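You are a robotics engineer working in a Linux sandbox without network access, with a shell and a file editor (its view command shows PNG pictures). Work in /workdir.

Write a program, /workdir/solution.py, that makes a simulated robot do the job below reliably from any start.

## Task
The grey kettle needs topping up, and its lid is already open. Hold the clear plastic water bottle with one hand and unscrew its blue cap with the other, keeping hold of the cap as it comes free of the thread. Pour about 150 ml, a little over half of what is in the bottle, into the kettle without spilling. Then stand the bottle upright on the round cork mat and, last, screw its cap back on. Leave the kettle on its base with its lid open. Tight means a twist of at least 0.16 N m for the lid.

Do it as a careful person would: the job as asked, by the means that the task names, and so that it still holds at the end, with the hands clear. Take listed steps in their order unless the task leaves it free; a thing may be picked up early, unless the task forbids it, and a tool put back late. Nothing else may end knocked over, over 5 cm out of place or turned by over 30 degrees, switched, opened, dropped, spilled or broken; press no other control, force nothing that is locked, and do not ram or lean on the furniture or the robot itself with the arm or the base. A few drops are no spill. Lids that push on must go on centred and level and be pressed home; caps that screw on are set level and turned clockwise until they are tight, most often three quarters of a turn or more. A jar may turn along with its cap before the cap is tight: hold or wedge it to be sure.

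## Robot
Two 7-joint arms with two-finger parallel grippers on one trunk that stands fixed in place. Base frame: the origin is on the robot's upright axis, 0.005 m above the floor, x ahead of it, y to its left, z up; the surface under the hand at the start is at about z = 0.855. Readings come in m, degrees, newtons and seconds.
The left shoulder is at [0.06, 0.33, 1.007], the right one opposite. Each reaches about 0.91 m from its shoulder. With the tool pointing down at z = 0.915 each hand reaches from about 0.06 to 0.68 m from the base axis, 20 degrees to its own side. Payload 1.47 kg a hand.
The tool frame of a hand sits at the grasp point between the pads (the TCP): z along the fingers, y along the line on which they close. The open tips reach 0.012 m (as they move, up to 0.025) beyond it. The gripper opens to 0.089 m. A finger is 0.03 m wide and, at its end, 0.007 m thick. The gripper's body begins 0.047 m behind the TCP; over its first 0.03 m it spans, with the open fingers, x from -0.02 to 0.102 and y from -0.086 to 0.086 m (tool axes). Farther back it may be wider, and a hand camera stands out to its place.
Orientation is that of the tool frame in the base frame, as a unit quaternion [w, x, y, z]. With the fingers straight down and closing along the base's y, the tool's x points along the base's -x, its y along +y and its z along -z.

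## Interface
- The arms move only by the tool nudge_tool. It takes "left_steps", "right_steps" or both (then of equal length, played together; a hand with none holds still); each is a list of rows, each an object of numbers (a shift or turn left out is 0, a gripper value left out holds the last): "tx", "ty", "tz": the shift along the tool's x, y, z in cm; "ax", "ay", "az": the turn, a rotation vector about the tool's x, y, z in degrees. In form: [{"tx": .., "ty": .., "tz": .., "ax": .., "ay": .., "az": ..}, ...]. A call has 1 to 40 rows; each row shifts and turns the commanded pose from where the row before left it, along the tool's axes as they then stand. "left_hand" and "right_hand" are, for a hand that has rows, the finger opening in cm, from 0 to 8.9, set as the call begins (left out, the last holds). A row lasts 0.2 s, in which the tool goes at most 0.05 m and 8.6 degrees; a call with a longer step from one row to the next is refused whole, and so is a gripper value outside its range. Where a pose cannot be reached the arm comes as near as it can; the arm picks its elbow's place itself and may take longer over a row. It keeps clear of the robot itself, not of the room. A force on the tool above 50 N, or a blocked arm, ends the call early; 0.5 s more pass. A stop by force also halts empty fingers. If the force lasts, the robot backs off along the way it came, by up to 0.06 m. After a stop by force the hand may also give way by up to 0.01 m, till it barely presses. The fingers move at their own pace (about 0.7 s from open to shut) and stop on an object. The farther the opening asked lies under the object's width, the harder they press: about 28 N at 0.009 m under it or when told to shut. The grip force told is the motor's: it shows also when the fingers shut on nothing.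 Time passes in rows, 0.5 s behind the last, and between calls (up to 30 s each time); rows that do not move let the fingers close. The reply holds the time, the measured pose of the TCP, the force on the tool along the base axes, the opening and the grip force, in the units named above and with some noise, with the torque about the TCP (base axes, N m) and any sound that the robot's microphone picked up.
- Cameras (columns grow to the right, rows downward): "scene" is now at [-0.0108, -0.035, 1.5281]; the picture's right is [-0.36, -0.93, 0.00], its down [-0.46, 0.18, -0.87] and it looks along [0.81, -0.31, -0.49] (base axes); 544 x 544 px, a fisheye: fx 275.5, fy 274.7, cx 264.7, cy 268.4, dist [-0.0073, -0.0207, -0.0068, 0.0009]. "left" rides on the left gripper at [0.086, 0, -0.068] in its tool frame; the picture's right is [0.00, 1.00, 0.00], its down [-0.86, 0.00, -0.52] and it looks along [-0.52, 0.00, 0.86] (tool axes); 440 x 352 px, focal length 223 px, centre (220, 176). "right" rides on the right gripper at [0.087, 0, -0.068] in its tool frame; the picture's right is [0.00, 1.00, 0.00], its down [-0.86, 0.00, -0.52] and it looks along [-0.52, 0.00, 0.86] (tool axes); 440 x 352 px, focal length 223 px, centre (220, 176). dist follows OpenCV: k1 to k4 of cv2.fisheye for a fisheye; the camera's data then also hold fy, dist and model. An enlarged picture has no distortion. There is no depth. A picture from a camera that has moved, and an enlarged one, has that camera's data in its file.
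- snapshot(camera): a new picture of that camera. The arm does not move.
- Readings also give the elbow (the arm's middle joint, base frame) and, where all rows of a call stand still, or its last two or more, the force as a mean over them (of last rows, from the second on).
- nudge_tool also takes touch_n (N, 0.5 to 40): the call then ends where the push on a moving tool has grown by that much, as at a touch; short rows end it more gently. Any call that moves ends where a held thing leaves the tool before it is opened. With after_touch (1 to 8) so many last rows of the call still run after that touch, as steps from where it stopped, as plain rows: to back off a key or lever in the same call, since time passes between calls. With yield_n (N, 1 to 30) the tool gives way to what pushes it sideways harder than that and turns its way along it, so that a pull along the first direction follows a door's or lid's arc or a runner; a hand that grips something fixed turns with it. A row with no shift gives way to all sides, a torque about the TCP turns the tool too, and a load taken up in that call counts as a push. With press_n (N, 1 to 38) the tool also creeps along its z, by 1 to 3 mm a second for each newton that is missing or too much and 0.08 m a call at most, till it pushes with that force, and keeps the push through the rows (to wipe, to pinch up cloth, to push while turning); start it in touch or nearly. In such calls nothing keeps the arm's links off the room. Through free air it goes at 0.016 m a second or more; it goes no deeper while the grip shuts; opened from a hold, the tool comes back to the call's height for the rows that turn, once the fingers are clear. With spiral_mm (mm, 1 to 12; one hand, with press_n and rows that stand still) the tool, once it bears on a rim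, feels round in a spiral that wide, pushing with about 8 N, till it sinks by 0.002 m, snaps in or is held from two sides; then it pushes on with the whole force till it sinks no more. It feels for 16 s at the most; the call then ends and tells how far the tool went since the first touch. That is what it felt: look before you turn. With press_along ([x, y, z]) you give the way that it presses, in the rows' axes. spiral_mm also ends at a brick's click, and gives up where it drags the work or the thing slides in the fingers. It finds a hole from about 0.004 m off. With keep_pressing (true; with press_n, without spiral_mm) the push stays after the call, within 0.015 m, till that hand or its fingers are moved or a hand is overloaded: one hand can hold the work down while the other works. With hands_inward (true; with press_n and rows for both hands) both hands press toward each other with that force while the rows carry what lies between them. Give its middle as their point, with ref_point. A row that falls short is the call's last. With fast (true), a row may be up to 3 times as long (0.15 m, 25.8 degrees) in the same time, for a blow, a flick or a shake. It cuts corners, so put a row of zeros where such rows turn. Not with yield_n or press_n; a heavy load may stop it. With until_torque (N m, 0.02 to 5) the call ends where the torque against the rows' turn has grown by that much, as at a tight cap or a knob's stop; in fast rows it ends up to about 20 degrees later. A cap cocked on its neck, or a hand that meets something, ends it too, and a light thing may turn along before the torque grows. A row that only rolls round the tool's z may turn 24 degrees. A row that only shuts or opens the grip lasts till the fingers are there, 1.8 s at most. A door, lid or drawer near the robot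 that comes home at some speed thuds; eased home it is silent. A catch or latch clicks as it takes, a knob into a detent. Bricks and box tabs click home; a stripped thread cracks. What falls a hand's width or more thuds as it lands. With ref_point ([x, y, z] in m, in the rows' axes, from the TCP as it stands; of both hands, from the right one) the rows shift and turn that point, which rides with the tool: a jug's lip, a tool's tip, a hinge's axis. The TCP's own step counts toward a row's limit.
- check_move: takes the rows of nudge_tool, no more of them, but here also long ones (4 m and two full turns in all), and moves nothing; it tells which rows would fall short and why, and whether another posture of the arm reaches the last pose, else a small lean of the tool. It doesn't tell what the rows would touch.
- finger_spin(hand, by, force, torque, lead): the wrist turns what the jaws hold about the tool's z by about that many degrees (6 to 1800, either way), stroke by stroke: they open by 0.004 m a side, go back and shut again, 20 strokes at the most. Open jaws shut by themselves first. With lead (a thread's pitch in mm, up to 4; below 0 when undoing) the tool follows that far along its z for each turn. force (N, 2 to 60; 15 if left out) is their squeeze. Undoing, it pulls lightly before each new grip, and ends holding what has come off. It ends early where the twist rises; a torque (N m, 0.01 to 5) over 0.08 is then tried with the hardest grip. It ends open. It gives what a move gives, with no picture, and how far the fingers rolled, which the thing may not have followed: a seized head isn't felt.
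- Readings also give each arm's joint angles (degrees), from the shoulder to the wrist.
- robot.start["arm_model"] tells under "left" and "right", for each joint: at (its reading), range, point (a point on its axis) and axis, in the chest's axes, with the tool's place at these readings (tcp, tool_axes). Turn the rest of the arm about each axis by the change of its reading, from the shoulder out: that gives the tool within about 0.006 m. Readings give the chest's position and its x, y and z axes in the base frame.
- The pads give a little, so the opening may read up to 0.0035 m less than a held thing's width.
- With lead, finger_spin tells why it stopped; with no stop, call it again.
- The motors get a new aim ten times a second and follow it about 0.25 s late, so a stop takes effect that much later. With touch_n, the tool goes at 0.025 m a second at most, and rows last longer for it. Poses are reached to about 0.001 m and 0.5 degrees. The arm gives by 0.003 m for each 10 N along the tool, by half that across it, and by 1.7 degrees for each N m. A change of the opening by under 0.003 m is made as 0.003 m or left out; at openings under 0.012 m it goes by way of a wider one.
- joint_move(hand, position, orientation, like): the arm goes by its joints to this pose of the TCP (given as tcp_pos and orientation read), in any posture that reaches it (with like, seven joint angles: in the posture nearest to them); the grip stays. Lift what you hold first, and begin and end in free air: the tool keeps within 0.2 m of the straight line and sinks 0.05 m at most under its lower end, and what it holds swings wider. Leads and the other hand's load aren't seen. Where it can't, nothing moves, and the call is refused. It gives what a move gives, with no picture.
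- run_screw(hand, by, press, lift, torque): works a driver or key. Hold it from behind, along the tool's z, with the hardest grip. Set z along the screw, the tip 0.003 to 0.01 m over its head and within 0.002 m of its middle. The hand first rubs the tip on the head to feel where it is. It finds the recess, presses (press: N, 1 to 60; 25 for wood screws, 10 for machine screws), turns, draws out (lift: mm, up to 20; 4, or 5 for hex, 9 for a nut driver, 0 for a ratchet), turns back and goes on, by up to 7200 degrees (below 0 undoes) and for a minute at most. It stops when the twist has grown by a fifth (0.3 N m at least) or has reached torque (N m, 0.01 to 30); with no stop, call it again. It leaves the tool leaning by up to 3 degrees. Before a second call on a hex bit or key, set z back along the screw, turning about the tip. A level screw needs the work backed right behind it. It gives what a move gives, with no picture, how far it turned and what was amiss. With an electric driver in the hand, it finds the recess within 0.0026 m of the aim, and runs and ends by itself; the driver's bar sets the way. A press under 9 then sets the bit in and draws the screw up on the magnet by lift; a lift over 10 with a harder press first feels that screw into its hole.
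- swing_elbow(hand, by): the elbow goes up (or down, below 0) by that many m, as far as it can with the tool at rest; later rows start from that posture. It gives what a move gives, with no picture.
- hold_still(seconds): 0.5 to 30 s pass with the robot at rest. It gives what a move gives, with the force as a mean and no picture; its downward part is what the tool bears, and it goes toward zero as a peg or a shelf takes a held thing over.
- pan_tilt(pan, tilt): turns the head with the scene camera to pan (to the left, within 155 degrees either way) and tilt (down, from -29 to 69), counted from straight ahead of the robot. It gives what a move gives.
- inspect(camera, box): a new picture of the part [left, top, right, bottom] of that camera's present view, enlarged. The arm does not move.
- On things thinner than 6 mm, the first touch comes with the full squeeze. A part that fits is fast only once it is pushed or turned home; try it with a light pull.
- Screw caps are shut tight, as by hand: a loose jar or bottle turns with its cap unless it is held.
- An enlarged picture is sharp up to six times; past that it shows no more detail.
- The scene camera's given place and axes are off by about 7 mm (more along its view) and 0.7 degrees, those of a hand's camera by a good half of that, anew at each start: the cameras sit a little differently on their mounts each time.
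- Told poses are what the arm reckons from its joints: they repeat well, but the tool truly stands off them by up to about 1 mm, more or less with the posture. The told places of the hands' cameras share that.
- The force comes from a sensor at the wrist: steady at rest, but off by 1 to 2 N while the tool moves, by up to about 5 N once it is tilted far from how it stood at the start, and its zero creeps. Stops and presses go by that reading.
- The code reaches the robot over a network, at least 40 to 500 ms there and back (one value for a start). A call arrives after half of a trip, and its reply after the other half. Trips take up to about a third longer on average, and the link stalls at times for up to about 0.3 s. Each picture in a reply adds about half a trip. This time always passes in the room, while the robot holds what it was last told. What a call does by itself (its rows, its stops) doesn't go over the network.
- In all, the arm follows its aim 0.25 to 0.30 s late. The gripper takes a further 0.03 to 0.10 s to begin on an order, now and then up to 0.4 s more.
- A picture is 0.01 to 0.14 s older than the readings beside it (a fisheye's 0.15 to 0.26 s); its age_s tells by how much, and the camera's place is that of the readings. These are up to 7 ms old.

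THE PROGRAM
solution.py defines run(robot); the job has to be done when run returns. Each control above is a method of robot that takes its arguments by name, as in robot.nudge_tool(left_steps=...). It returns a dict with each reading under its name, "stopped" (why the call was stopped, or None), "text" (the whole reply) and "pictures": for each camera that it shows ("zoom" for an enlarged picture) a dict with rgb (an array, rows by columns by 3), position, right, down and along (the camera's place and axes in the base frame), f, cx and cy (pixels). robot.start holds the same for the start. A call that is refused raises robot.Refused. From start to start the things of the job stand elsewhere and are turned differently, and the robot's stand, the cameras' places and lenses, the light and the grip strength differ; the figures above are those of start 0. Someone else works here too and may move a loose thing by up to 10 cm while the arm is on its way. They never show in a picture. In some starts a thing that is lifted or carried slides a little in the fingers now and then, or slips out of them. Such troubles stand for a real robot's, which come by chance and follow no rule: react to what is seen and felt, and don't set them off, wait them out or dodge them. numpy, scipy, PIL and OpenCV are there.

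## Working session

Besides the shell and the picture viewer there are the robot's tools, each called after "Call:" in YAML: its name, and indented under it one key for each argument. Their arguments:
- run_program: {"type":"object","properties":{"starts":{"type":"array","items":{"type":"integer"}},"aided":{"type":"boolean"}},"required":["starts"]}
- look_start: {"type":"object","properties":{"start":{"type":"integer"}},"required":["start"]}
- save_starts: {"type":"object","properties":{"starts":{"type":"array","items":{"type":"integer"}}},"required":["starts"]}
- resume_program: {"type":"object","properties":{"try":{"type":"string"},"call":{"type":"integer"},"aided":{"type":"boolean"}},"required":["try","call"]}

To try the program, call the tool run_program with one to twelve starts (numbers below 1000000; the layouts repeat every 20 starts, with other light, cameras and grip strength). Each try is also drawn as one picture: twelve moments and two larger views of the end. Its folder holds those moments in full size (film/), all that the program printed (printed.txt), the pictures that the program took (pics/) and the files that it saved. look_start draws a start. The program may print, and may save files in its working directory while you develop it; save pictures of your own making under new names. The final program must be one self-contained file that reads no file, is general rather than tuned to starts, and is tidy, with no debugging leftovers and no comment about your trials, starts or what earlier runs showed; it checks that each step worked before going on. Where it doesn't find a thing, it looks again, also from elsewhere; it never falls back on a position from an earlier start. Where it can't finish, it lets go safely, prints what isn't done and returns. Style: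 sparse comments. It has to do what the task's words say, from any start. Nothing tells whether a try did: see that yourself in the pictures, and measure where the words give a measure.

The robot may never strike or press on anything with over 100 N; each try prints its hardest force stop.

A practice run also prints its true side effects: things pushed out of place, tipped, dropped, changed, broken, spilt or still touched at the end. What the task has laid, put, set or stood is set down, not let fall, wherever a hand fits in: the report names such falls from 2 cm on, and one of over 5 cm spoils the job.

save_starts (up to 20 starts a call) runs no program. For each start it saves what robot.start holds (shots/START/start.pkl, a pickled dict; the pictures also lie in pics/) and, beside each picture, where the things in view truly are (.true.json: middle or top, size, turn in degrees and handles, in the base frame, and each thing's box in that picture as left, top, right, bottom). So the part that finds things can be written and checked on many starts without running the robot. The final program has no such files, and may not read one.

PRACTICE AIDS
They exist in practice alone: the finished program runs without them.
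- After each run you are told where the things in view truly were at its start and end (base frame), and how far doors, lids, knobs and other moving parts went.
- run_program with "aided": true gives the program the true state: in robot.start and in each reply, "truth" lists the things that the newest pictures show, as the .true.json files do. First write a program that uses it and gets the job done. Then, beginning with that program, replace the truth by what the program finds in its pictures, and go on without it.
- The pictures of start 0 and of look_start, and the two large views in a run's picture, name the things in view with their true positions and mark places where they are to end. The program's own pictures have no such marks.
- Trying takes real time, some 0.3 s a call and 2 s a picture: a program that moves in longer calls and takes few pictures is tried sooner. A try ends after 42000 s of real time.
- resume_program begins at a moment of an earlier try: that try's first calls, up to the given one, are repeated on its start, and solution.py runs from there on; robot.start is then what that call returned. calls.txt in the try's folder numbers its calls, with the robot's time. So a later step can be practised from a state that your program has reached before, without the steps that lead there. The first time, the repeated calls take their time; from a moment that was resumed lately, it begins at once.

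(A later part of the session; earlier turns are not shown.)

```bash
cd /workdir && cat > dev/errs.py <<'E'
"""errors of kettle / mat estimates against the truth, and lowest scores"""
import sys,re,ast,glob,numpy as np
np.set_printoptions(precision=1,suppress=True)
num=lambda t:np.array([float(x) for x in re.findall(r'-?\d+\.?\d*',t)])
for d in sorted(sum((glob.glob(f'/workdir/runs/{a}_*') for a in sys.argv[1:]),[])):
    T={}; K=[]; M=[]; P=None; B=None
    for l in open(d+'/log.txt'):
        m=re.match(r'\s+T (.*?) (\[.*?\])',l)
        if m: T[m[1]]=np.array(ast.literal_eval(m[2]))
        if '* find_kettle' in l: K.append(num(l)[-1])
        if '* find_mat' in l: M.append((num(l)[-1],1000*np.linalg.norm(num(l)[:2]-T['cork trivet'][:2])))
        if '* find_beaker' in l: B=num(l)[-1]
        if '* pour [' in l: P=num(l)[:3]
    e=1000*(P[:2]-T['kettle base'][:2]) if P is not None and 'kettle base' in T else None
    print(d[-12:],'kettle',e,np.array(K[:8]),'mat min %.2f err %.0f'%(min(m[0] for m in M),max(m[1] for m in M if m[0]>.3)),'beaker %.2f'%B)
E
python3 dev/errs.py 024 025 026
```

```text
024_start100 kettle [ 3.  -4.7] [3.3 2.7 2.7 2.6 2.7] mat min 0.47 err 13 beaker 1.41
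024_start101 kettle [-2.9 -1. ] [2.9 2.6 2.7 2.7 2.7] mat min 0.50 err 7 beaker 1.40
024_start102 kettle [3.3 4.3] [3.2 2.7 2.7 2.7 2.7 2.7] mat min 0.55 err 13 beaker 1.38
024_start103 kettle [ 9.5 -8.5] [3.1 2.7 1.6 1.4 2.6 2.7] mat min 0.47 err 14 beaker 1.26
024_start104 kettle [-3.   0.2] [1.9 2.6 2.6 2.6 2.6] mat min 0.52 err 13 beaker 1.35
024_start105 kettle [ 0.4 -9. ] [3.4 2.7 2.7 2.7 2.7] mat min 0.47 err 9 beaker 1.73
024_start106 kettle [-6.3  0.7] [2.8 2.3 2.  2.1 1.9 2.1] mat min 0.49 err 9 beaker 1.58
024_start107 kettle [-5.6  2.7] [3.1 2.6 2.6 2.6 2.6 2.7 2.6] mat min 0.53 err 4 beaker 1.49
024_start108 kettle [-3.8  0.3] [3.  2.6 2.7 2.7 2.7] mat min 0.49 err 13 beaker 1.50
024_start110 kettle [ 9.3 -6.1] [2.6 2.6 2.7 2.6 2.6] mat min 0.51 err 14 beaker 1.53
024_start111 kettle [-0.3  3.2] [3.  2.8 2.7 2.7 2.7] mat min 0.56 err 9 beaker 1.49
024_start112 kettle [ 0.1 -0.7] [2.9 2.6 2.6 2.5 2.6 2.5] mat min 0.56 err 14 beaker 1.34
025_start113 kettle [0.5 4.1] [3.4 2.7 2.7 2.7 2.7 2.7] mat min 0.37 err 5 beaker 1.50
025_start114 kettle [-3.   0.1] [2.6 2.8 2.7 2.7 2.7] mat min 0.56 err 9 beaker 1.33
025_start115 kettle [10.4 -4.6] [3.1 2.7 2.7 2.7 2.7] mat min 0.54 err 22 beaker 1.50
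025_start116 kettle [10.3 -6.2] [3.1 2.6 2.6 2.6 2.6 2.7] mat min 0.50 err 7 beaker 1.67
025_start117 kettle [ 2.4 -2.4] [2.8 2.7 2.7 2.7 2.7] mat min 0.37 err 18 beaker 1.54
025_start118 kettle [-6.8 -1.1] [3.2 2.7 2.7 2.7 2.7 2.7 2.7] mat min 0.60 err 8 beaker 1.51
025_start119 kettle [ 6.9 -0.1] [2.3 2.6 2.6 2.6 2.6] mat min 0.51 err 11 beaker 1.54
025_start121 kettle [2.3 0.6] [3.  2.6 2.7 2.7 2.7] mat min 0.50 err 13 beaker 1.40
025_start122 kettle None [3.2 2.8] mat min 0.84 err 24 beaker 1.26
025_start123 kettle [6.7 7.2] [3.3 2.8 1.4 1.4 2.7 2.7] mat min 0.52 err 18 beaker 1.25
025_start126 kettle None [2.6 2.2 2.3 2.3] mat min 0.81 err 9 beaker 1.49
025_start128 kettle [-15.7   8.4] [3.  2.5 2.5 2.5 2.6] mat min 0.48 err 11 beaker 1.59
026_start120 kettle [ 9.4 -5.2] [3.2 2.6 2.7 2.7 2.7] mat min 0.56 err 8 beaker 1.42
026_start122 kettle [-2.5 -2.9] [3.2 2.8 2.7 2.7 2.7] mat min 0.42 err 24 beaker 1.26
026_start124 kettle [-9.9  2.8] [2.9 2.7 2.7 2.7 2.7] mat min 0.55 err 7 beaker 1.51
026_start125 kettle [ 4.1 -1.4] [3.2 2.7 2.8 2.7 2.7] mat min 0.50 err 21 beaker 1.46
026_start126 kettle [-19.4   3.9] [2.7 2.3 2.3 2.3 2.3 2.2 2.4] mat min 0.46 err 12 beaker 1.50
026_start127 kettle [-7.3  2.4] [3.3 2.7 2.6 2.6 2.6 2.6] mat min 0.57 err 12 beaker 1.63
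026_start130 kettle [11.5 -6. ] [3.1 2.6 2.7 2.7 2.7 2.6] mat min 0.52 err 11 beaker 1.47
026_start131 kettle [ 9.1 -8.4] [2.7 2.6 2.6 2.6 2.7] mat min 0.52 err 8 beaker 1.41
026_start132 kettle [-2.2 -4.2] [3.1 2.7 2.6 2.6 2.5] mat min 0.48 err 11 beaker 1.59
026_start133 kettle [ 6.9 -8.8] [3.1 2.7 2.7 2.7 2.7 2.5] mat min 0.36 err 15 beaker 1.60
026_start134 kettle [-5.2  0.8] [2.5 2.8 2.7 2.7 2.7] mat min 0.48 err 10 beaker 1.28
026_start135 kettle [-1.8  3.8] [3.3 2.7 2.7 2.7 2.7] mat min 0.54 err 14 beaker 1.53
```

```bash
cd /workdir && wc -l src/*.py solution.py && cat dev/scen.py | head -150
```

```text
   333 src/a_vision.py
   209 src/b_arms.py
   727 src/c_job.py
  1243 solution.py
  2512 total
# emulated troubles, chosen by layout: SCEN={layout:'name'}
_LAY={0:(.549,-.025),1:(.399,-.023),2:(.535,.06),3:(.602,.124),4:(.422,-.032),5:(.5,.04),6:(.576,.298),7:(.342,.015),8:(.41,.04),10:(.415,-.044),11:(.567,.033),12:(.559,.086),13:(.319,.139),14:(.44,-.11),15:(.337,-.038),16:(.29,.07),17:(.383,-.061),18:(.337,-.112),19:(.34,-.1)}
def _once(name,before=None,after=None,skip=0):
    f=getattr(Job,name); n=[0]
    def g(self,*a,**k):
        n[0]+=1; now=n[0]==skip+1
        if now and before: note('EMULATE',name); before(self)
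        r=f(self,*a,**k)
        if now and after:
            note('EMULATE',name); x=after(self,r)
            if x is not None: return x
        return r
    setattr(Job,name,g)
def _drop(j,r=None): j.left.grip(.05); j.left.grip(.02)
def _slip(j):
    f=j.right.follow
    def g(p,*a,**k):
        del j.right.follow; f(p[:len(p)//2+1]); f([j.right.aim],.085); return 'the held thing left the tool'
    j.right.follow=g
def _setup(s):
    if s=='drop': _once('check_cap',_drop)
    if s=='lowdrop':
        def low(j):
            j.lay_cap(j.lean); p,ax=j.find_cap(); j.pick_cap(p,ax,None,55.); j.lay_cap(-35.); j.left.grip(.02)
        _once('check_cap',low)
    if s=='neck': _once('step_aside',_drop)
    if s=='latedrop': _once('check_cap',_drop,skip=1)
    if s=='middrop': _once('recap',_drop)
    if s.startswith('off'):
        def off(j,r): j.top=j.top+float(s[3:])/1000*unit(EX+EY)
        _once('come_over_top',after=off,skip=1)
    if s=='slip': _once('carry_on',_slip,skip=2)
    if s=='slip2': _once('plan_standing',_slip,skip=0)
    if s=='slide': _once('carry_on',lambda j:(j.right.grip(.074),j.right.grip(.056))and None,skip=1)
    if s=='tilt':
        def tilt(j):
            r=j.right; g=r.aim; r.grip(.085); r.move(Pose(g.p-0.008*g.R[:,2],g.R@turn(EY,-16))); r.grip(.056); r.move(shifted(r.aim,.038)); r.move(shifted(g,.038))
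        _once('carry_on',tilt)
    if s.startswith('creep'):
        d=float(s[5:])/1000; u=Job.unscrew
        def uns(j,span):
            Job.unscrew=u; j.top=j.top-d*UP; u(j,span); j.top=j.top+d*UP; j.cap_mark-=d
        Job.unscrew=uns
    if s=='torq':
        def tq(j,r):
            j.grip_cap(0,0); M=[]
            for t in (0.5,1,1.5,2,2.5,3,4,5,6,8,10,14,20,30): j.left.travel(j.cap_route(twist=t)); M.append(j.left.read('moment')[2])
            print('UNDO',*M); j.left.follow(j.cap_route(twist=-40),until_torque=.25); j.left.grip(.05)
        _once('screw_on',after=tq)
    if s=='lean': Job.lean_for=lambda j,p:25.0
    if s=='moved':
        _once('find_bottle',after=lambda j,r:r+0.07*EY); _once('find_mat',after=lambda j,r:r+0.08*EX,skip=1); _once('glance_at_kettle',after=lambda j,r:r-0.06*EX,skip=0)
_run2=_run
def _run(robot):
    b=robot.th.get('large water bottle')
    if b is None: robot.pan_tilt(pan=0,tilt=45); robot.snapshot(camera='scene'); b=robot.th['large water bottle']
    n=min(_LAY,key=lambda k:np.hypot(*(np.array(_LAY[k])-b[0][:2]))); print('SCEN',n,SCEN.get(n))
    for s in SCEN.get(n,'').split(): _setup(s)
    _run2(robot)
```

```bash
cd /workdir && sed -n 1,460p solution.py
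```

```text
"""Uncap the water bottle, pour 150 ml into the kettle, stand it on the mat and recap it.

The right hand holds the bottle from the side; the left hand works the cap from above.
Lengths are in metres and angles in degrees, in the base frame.
"""
from collections import namedtuple
from itertools import takewhile

import cv2
import numpy as np
from scipy.spatial.transform import Rotation

EX, EY, UP = np.eye(3)

COUNTER_GUESS = 0.86
BOTTLE_RADIUS = 0.035
CAP_TOP = 0.2535            # over the bottle's foot; "top" is this point, cap on or off
CAP_WIDTH, CAP_HEIGHT = 0.032, 0.013
CAP_PROFILE = [(0.0135, 0.0), (0.0151, -0.0008), (0.0158, -0.0026), (0.0158, -0.013)]
RING_PROFILE = [(0.0154, -0.0148), (0.0154, -0.0178)]
MAT_RADIUS, MAT_HEIGHT = 0.068, 0.012
KETTLE_RIM_RADIUS, KETTLE_HEIGHT = 0.058, 0.211
BEAKER_RADIUS, BEAKER_HEIGHT = 0.04, 0.12

WIDE_OPEN, CAP_FREE, CAP_PINCH = 0.089, 0.05, 0.02
FINGER_WIDTH = 0.03
FINGER_REACH = 0.025        # of the shut tips beyond the TCP
HAND_BALLS = np.array([[0, 0.04, 0], [0, -0.04, 0], [0, 0.062, -0.05], [0, -0.062, -0.05], [0.08, 0, -0.07]])
GRIP_HEIGHT = 0.10          # of the right TCP over the bottle's foot
CAP_DEPTH = 0.012           # of the cap's top beyond the left TCP
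THREAD_PITCH = 0.0035
CARRY_HEIGHT = 0.038        # of the bottle's foot over the counter

DOSE_ML = 150.0
BRINK_TILT, LIKELY_ONSET, LAST_TILT = 82.0, 87.6, 104.0
ML_PER_DEGREE = 25.0        # that a further tilt lifts above the lip
WEIR = 0.029                # v ml above the lip run off at WEIR * v ** 1.5 ml a second
TILT_LEAD = 0.12            # seconds by which a new tilt takes effect before its move ends


class Failed(Exception):
    """A step could not be done."""


class Slipped(Failed):
    """What a hand held has fallen, or needs a new grip."""


# ---------------------------------------------------------------- geometry

def turn(axis, degrees):
    return Rotation.from_rotvec(np.radians(degrees) * axis).as_matrix()


def unit(v):
    return v / np.linalg.norm(v)


def heading(degrees):
    a = np.radians(degrees)
    return np.stack([np.cos(a), np.sin(a), np.zeros_like(a)], -1)


def bearing(v):
    return np.degrees(np.arctan2(v[..., 1], v[..., 0]))


def wrapped(degrees):
    return (degrees + 180) % 360 - 180


def flat_distance(a, b):
    return np.linalg.norm(a[..., :2] - b[..., :2], axis=-1)


def at_height(p, z):
    return np.array([p[0], p[1], z])


def gap_to(posts, points):
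    """How far points lie from the nearest of some upright cylinders, given as (top, radius)."""
    outs = [np.array([flat_distance(points, top) - radius, points[:, 2] - top[2]]) for top, radius in posts]
    return np.min([np.hypot(*np.maximum(out, 0)) + np.minimum(out.max(0), 0) for out in outs], 0)


def lathe(profile, axis=UP):
    """Points on a body of revolution, given as (radius, height) pairs."""
    circle = heading(np.arange(0.0, 360.0, 5.0))
    points = np.vstack([r * circle + h * UP for r, h in profile])
    return Rotation.align_vectors([axis], [UP])[0].apply(points)


def camera_axes(pic):
    return np.array([pic["right"], pic["down"], pic["along"]])


def project(pic, points):
    x, y, z = np.moveaxis((points - pic["position"]) @ camera_axes(pic).T, -1, 0)
    if pic.get("model") == "fisheye":
        r = np.hypot(x, y) + 1e-12
        t = np.arctan2(r, z)
        scale = t * np.polyval([*pic["dist"][::-1], 1.0], t * t) / r
    else:
        scale = 1.0 / np.maximum(z, 1e-3)
    return np.stack([pic["cx"] + pic["f"] * x * scale,
                     pic["cy"] + pic.get("fy", pic["f"]) * y * scale], -1)


def on_plane(pic, pixel, point, normal=UP):
    """Where the ray through a pixel meets a plane."""
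    v = (np.asarray(pixel, float) - [pic["cx"], pic["cy"]]) / [pic["f"], pic.get("fy", pic["f"])]
    if pic.get("model") == "fisheye":
        v = cv2.fisheye.undistortPoints(v.reshape(1, 1, 2), np.eye(3), np.array(pic["dist"])).ravel()
    ray = np.append(v, 1.0) @ camera_axes(pic)
    return pic["position"] + ray * ((point - pic["position"]) @ normal) / (ray @ normal)


def pixels_per_metre(pic, point):
    return float(pic["f"] / np.linalg.norm(point - pic["position"]))


def on_counter(p):
    return 0.18 < p[0] < 0.85 and -0.5 < p[1] < 0.62


# ------------------------------------------------------------------ vision

OUTWARD = heading(np.arange(0.0, 360.0, 7.5))[:, :2]


def channels(pic):
    return cv2.split(softened(pic["rgb"], 0.7))


def blue_mask(pic, ignored=None):
    """The blue pixels, except those on an ignored convex shape."""
    r, g, b = channels(pic)
    mask = ((b - g > 0.2 * b + 5) & (b - r > 0.05 * b + 5)).astype(np.uint8)
    if ignored is not None:
        cv2.fillConvexPoly(mask, cv2.convexHull(project(pic, ignored).astype(np.int32)), 0)
    return mask


def cork_mask(pic):
    r, g, b = channels(pic)
    return (r - b > 0.27 * r + 6) & (g - b > 0.33 * (r - b)) & (g - b < 0.95 * (r - b)) & (r > 45)


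def blobs(mask, least, bridge=1):
    """Pixel lists of a mask's patches, largest first; gaps under `bridge` pixels are spanned."""
    joined = cv2.dilate(mask.astype(np.uint8), np.ones((bridge, bridge), np.uint8))
    labels = cv2.connectedComponents(joined)[1] * mask
    counts = np.bincount(labels.ravel())
    order = [k for k in np.argsort(-counts) if k and counts[k] >= least]
    return [np.argwhere(labels == k)[:, ::-1] for k in order[:25]]


def softened(image, blur):
    return cv2.GaussianBlur(image.astype(np.float32), (0, 0), blur)


def pick(image, pixels):
    u, v = np.moveaxis(pixels - 0.5, -1, 0).astype(np.float32)
    return cv2.remap(image, u, v, cv2.INTER_LINEAR, borderMode=cv2.BORDER_REPLICATE)


def sample(image, pic, points):
    return pick(image, project(pic, points))


def best_place(score, near, span, z):
    """Coarse-to-fine search of a level plane; returns the best place and its score."""
    for step in (span / 55, span / 400):
        ticks = np.arange(-span, span, step)
        grid = np.stack(np.meshgrid(near[0] + ticks, near[1] + ticks, [z]), -1).reshape(-1, 1, 3)
        scores = np.where(grid[:, 0, 0] > 0.22, score(grid), -9.0)
        near, span = grid[scores.argmax(), 0], 1.5 * step
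    return near, scores.max()


def match_outline(pic, mask, shape, centre, normals):
    """Shift and scale a convex shape's outline onto the mask's edge; returns its place and score."""
    swell = round(0.0005 * pixels_per_metre(pic, centre))
    mask = cv2.distanceTransform(1 - mask, cv2.DIST_L2, 5) <= swell
    for span, growth, blur in ((0.012, 0.16, 0.0008), (0.0016, 0.06, 0.0004), (0.0004, 0.015, 0.0003)):
        scale = pic["f"] / ((centre - pic["position"]) @ pic["along"])
        middle, pixels = project(pic, centre), project(pic, centre + shape)
        outline = pixels[(pixels @ normals.T).argmax(0)] - middle
        ticks = np.linspace(-span, span, 25) * scale
        grid = np.stack(np.meshgrid(ticks, ticks, 1 + np.linspace(-growth, growth, 9)), -1).reshape(-1, 1, 3)
        edge = middle + grid[..., :2] + grid[..., 2:] * outline + swell * normals
        image, across = softened(mask, blur * scale), 1.5 * blur * scale * normals
        scores = (pick(image, edge - across) - pick(image, edge + across)).mean(1)
        *shift, size = grid[scores.argmax(), 0]
        centre = pic["position"] + (on_plane(pic, middle + shift, centre, pic["along"]) - pic["position"]) / size
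    return centre, scores.max()


def fit_patch(pic, mask, shape, guess, least, normals=OUTWARD):
    """The best match of a shape to the mask's patches of at least that many square millimetres."""
    mm = 0.001 * pixels_per_metre(pic, guess)
    found = [match_outline(pic, mask, shape, on_plane(pic, patch.mean(0), guess, pic["along"]), normals)
             for patch in blobs(mask, least * mm * mm, int(mm) + 1)[:8]]
    return max(found, key=lambda f: f[1], default=(None, 0.0))


def fit_top(pic, guess, capped, plane=UP, axis=UP, hidden=None):
    """The bottle's top in a close view, by its cap or by the blue ring that stays on its neck.

    It is taken to lie on the plane through the guess with the normal `plane`; without
    one, its size tells the range. `hidden` is a convex shape in front of it.
    """
    shape = lathe(CAP_PROFILE + RING_PROFILE if capped else RING_PROFILE, axis)
    middle, mask, normals = shape.mean(0), blue_mask(pic, hidden), OUTWARD
    if hidden is not None or not capped:
        near_side = project(pic, guess + 0.01 * np.cross(axis, np.cross(axis, pic["along"]))) - project(pic, guess)
        normals = normals[normals @ unit(near_side) > -0.1]
    centre, score = fit_patch(pic, mask, shape - middle, guess + middle, 300 if capped else 25, normals)
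    if score < 0.48:
        return None
    return (centre if plane is None else on_plane(pic, project(pic, centre), guess + middle, plane)) - middle


def fit_cap(pic, guess):
    """Where the loose cap lies on the ground of the guess, and its axis.

    The axis points up if the closed end does, down if the hollow shows and is level for a cap on its side.
    """
    mask, drum = blue_mask(pic), [(0.0156, -0.006), (0.0156, 0.006)]
    centre, score, axis = max(((*fit_patch(pic, mask, lathe(drum, axis), guess + 0.01 * UP, 250), axis)
                               for axis in (UP, *heading(np.arange(0.0, 180.0, 10.0)))), key=lambda f: f[1])
    if score < 0.55:
        return None, None
    middle = 0.5 * (CAP_HEIGHT if axis[2] else CAP_WIDTH) * UP
    place = on_plane(pic, project(pic, centre), guess + middle) - middle
    rim, within = (sample(np.log(channels(pic)[2] + 10), pic, place + lathe([(r, CAP_HEIGHT)])[None])
                   for r in (0.0145, 0.012))
    return place, -axis if np.median(rim - within) > 0.08 else axis


def wears_cap(pic, top):
    """Whether a solid blue patch, not just the thin ring, lies at the bottle's top."""
    depth = cv2.distanceTransform(blue_mask(pic), cv2.DIST_L2, 5) / pixels_per_metre(pic, top)
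    return sample(depth, pic, top + lathe([(0.004, -0.005), (0.011, -0.005)])[None]).max() > 0.006


def find_blue(pic, z, over_label, ignored=None):
    """Places at height z of blue patches as wide as the cap, the likeliest first."""
    mask = blue_mask(pic, ignored)
    blue, found = np.argwhere(mask)[:, ::-1], []
    for patch in blobs(mask, 4):
        place = at_height(on_plane(pic, patch.mean(0), (z - 0.01 if over_label else z + 0.01) * UP), z)
        width = CAP_WIDTH * pixels_per_metre(pic, place)
        label = np.linalg.norm(blue - project(pic, place - 0.15 * UP), axis=1) < 1.5 * width
        wrong_width = abs(np.log((np.ptp(patch, axis=0).max() + 1) / width))
        if on_counter(place):
            found.append((wrong_width + (over_label and label.sum() < 8), place))
    return [place for _, place in sorted(found, key=lambda f: f[0])]


def find_mat(pic, z):
    """The middle of the mat's upper face, which lies at height z."""
    cork = softened(cork_mask(pic), 1.5)
    circle = heading(np.arange(0.0, 360.0, 10.0))

    def score(grid):
        inner, edge, outer = (sample(cork, pic, grid + (MAT_RADIUS + d) * circle - 0.003 * UP).mean(1)
                              for d in (-0.025, -0.007, 0.007))
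        return np.minimum(inner, edge) - outer

    place, value = best_place(score, (0.5, 0.15), 0.45, z)
    return place if value > 0.3 else None


def shade_and_tint(pic, blur):
    rgb = softened(pic["rgb"], blur)
    return np.log(rgb.mean(2) + 10), np.ptp(rgb, axis=2) / (rgb.max(2) + 10)


def find_kettle(pic, z, near=None):
    """The middle of the kettle's rim: a dark opening on a plain grey body with a black foot.

    Near a known place the opening is enough, as the arm may hide the rest.
    """
    shade, tint = shade_and_tint(pic, max(0.6, pic["f"] / 900))
    circle = heading(np.arange(0.0, 360.0, 12.0))

    def wall(image, grid, radius, drop):
        front = heading(bearing(pic["position"] - grid) + np.arange(-66.0, 67.0, 12.0))
        return sample(image, pic, grid + radius * front - drop * UP)

    def opening(grid):
        rings = np.array([sample(shade, pic, grid + (KETTLE_RIM_RADIUS + d) * circle)
                          for d in np.arange(-0.009, 0.005, 0.0026)])
        hole = np.median(sample(shade, pic, grid + 0.035 * circle[::3]), axis=1, keepdims=True)
        edges = np.tanh(2 * (rings[3:] - rings[:-3]))
        return ((edges.mean(2) + np.percentile(edges, 25, axis=2)).max(0)
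                + np.tanh(2 * (wall(shade, grid, 0.061, 0.03) - hole)).mean(1))

    def whole(grid):
        foot = np.tanh(2 * (wall(shade, grid, 0.072, 0.165) - wall(shade, grid, 0.078, 0.195))).mean(1)
        mottle = np.abs(np.diff(wall(shade, grid, 0.061, 0.03))).mean(1)
        return opening(grid) + foot - 3 * mottle - 2 * np.median(wall(tint, grid, 0.061, 0.03), axis=1)

    place, value = best_place(whole, (0.55, -0.1), 0.36, z) if near is None else best_place(opening, near, 0.14, z)
    needed = 1.85 if near is None else 1.6 if flat_distance(place, near) < 0.04 else 2.2
    return place if value > needed else None


def find_beaker(pic, z):
    """The top of the white beaker: a plain bright cylinder with darker surroundings."""
    shade, tint = shade_and_tint(pic, 0.6)
    drops = np.linspace(0.02, 0.1, 6)[:, None] * UP

    def score(grid):
        toward = bearing(pic["position"] - grid)
        walls = [grid + 0.036 * heading(toward + a) - drops for a in (-45, 0, 45)]
        wall = [sample(shade, pic, w) for w in walls]
        beside = [sample(shade, pic, grid + 0.055 * heading(toward + a) - drops) for a in (-80, 80)]
        below = sample(shade, pic, grid + 0.052 * heading(toward + np.linspace(-50, 50, 6)) - BEAKER_HEIGHT * UP)
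        edges = [np.tanh(2 * (w - o)).mean(1) for w, o in zip(wall, (beside[0], below, beside[1]))]
        return (np.min(edges, 0) + np.mean(edges, 0) - 3 * np.mean([w.std(1) for w in wall], 0)
                - 2 * sample(tint, pic, walls[1]).mean(1))

    place, value = best_place(score, (0.6, 0.15), 0.36, z)
    return place if value > 0.7 else None


# ------------------------------------------------------------------- poses

Pose = namedtuple("Pose", "p R")


def level(yaw, roll=0.0):
    """Tool axes with the fingers along `yaw` and, unless rolled, the camera on top."""
    z = heading(yaw)
    return np.column_stack([UP, np.cross(z, UP), z]) @ turn(UP, roll)


def overhead(yaw, lean=0.0):
    """Tool axes with the fingers down and the camera toward `yaw`; the fingers lean that way."""
    x = heading(yaw)
    return np.column_stack([x, np.cross(x, UP), -UP]) @ turn(EY, lean)


def pinching(place, yaw, lean):
    """The pose that pinches a low thing on the ground; leaning far, it uses the pads' lower corners."""
    R = overhead(yaw, lean)
    corner = R @ [-0.5 * FINGER_WIDTH, 0, FINGER_REACH]
    return Pose(at_height(place - (corner if lean > 30 else CAP_DEPTH * R[:, 2]), place[2] - corner[2]), R)


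def shifted(pose, up=0.0, back=0.0):
    return Pose(pose.p + up * UP - back * pose.R[:, 2], pose.R)


def above(pose, other):
    """The pose moved a little toward another one and raised to its height."""
    return Pose(at_height(pose.p + 0.12 * (other.p - pose.p), max(pose.p[2], other.p[2])), pose.R)


def route(*stops, step=0.035, swing=8.0):
    """Evenly spaced poses along straight lines through the stops, without the first."""
    poses = []
    for a, b in zip(stops, stops[1:]):
        spin = Rotation.from_matrix(a.R.T @ b.R).as_rotvec()
        count = np.ceil(max(np.linalg.norm(b.p - a.p) / step, np.degrees(np.linalg.norm(spin)) / swing, 1))
        poses += [Pose(a.p + s * (b.p - a.p), a.R @ Rotation.from_rotvec(s * spin).as_matrix())
                  for s in np.arange(1, count + 1) / count]
    return poses


# -------------------------------------------------------------------- arms

class Link:
    """Passes calls to the robot and keeps its newest readings."""

    def __init__(self, robot):
        self.robot = robot
        self.readings = dict(robot.start)

    def call(self, control, **arguments):
        try:
            reply = getattr(self.robot, control)(**arguments)
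        except self.robot.Refused as refusal:
            raise Failed(f"the robot refused: {refusal}") from refusal
        self.readings.update(reply)
        return reply

    @property
    def time(self):
        return self.readings["time_s"]


class Arm:
    """One arm: its readings, its moves and a model that predicts its posture."""

    def __init__(self, link, name):
        self.link, self.name = link, name
        model = link.readings["arm_model"][name]
        chest = np.array(link.readings["chest position"])
        self.home, self.limits = np.array(model["at"]), np.array(model["range"]).T
        self.points = np.vstack([model["point"], model["tcp"]]) + chest
        self.axes = np.array(model["axis"]) / np.linalg.norm(model["axis"], axis=1, keepdims=True)
        self.home_axes = Rotation.from_matrix(np.transpose(model["tool_axes"])).as_matrix()
        self.shoulder = self.points[0]
        self.aim = self.first_pose = self.pose
        self.first_picture = link.readings["pictures"][name]

    def read(self, what):
        return np.array(self.link.readings[f"{self.name}_{what}"], float)

    @property
    def pose(self):
        return Pose(self.read("tcp_pos"), Rotation.from_quat(np.roll(self.read("orientation"), -1)).as_matrix())

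    def camera(self):
        """The hand camera's data for the present pose."""
        pic, R = self.first_picture, self.pose.R @ self.first_pose.R.T
        return {**pic, **{axis: R @ pic[axis] for axis in ("right", "down", "along")},
                "position": self.pose.p + R @ (pic["position"] - self.first_pose.p)}

    def placed(self, points):
        """Points given in the tool's frame, in the base frame."""
        return self.pose.p + points @ self.pose.R.T

    def chain(self, angles):
        """The joints' points followed by the TCP, the joints' axes and the tool's axes."""
        turns = Rotation.from_rotvec(self.axes * np.radians(angles - self.home)[:, None]).as_matrix()
        R, points, axes = np.eye(3), [self.shoulder], []
        for joint, axis, link in zip(turns, self.axes, np.diff(self.points, axis=0)):
            R = R @ joint
            axes.append(R @ axis)
            points.append(points[-1] + R @ link)
        return np.array(points), np.array(axes), R @ self.home_axes

    def solve(self, pose, angles, rounds=12):
        """The joint angles for a pose that lie nearest to the given ones, and the miss."""
        for _ in range(rounds):
            points, axes, R = self.chain(angles)
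            miss = np.r_[pose.p - points[-1], 0.3 * Rotation.from_matrix(pose.R @ R.T).as_rotvec()]
            if np.linalg.norm(miss) < 1e-4:
                break
            J = np.hstack([np.cross(axes, points[-1] - points[:-1]), 0.3 * axes]).T
            step = np.degrees(J.T @ np.linalg.solve(J @ J.T + 1e-4 * np.eye(6), miss))
            angles = angles + step / max(1.0, np.abs(step).max() / 15)
        return angles, np.linalg.norm(miss)

    def margins(self, poses, clearance):
        """Yields how easily the arm takes each pose in turn: below 0 it can't, 1 is ample."""
        angles = self.read("joint angles")
        for pose in poses:
            before = angles
            angles, miss = self.solve(pose, angles)
            points = self.chain(angles)[0]
            centres = np.vstack([np.linspace(points[3], points[5], 6), np.linspace(points[6], pose.p, 4)[:2],
                                 points[6] - 0.097 * pose.R[:, 2], pose.p + HAND_BALLS @ pose.R.T])
            radii = np.r_[np.full(9, 0.05), np.full(len(HAND_BALLS), 0.025)]
            yield min((np.min([angles - self.limits[0], self.limits[1] - angles]) - 4) / 16,
                      (clearance(centres) - radii).min() / 0.04,
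```

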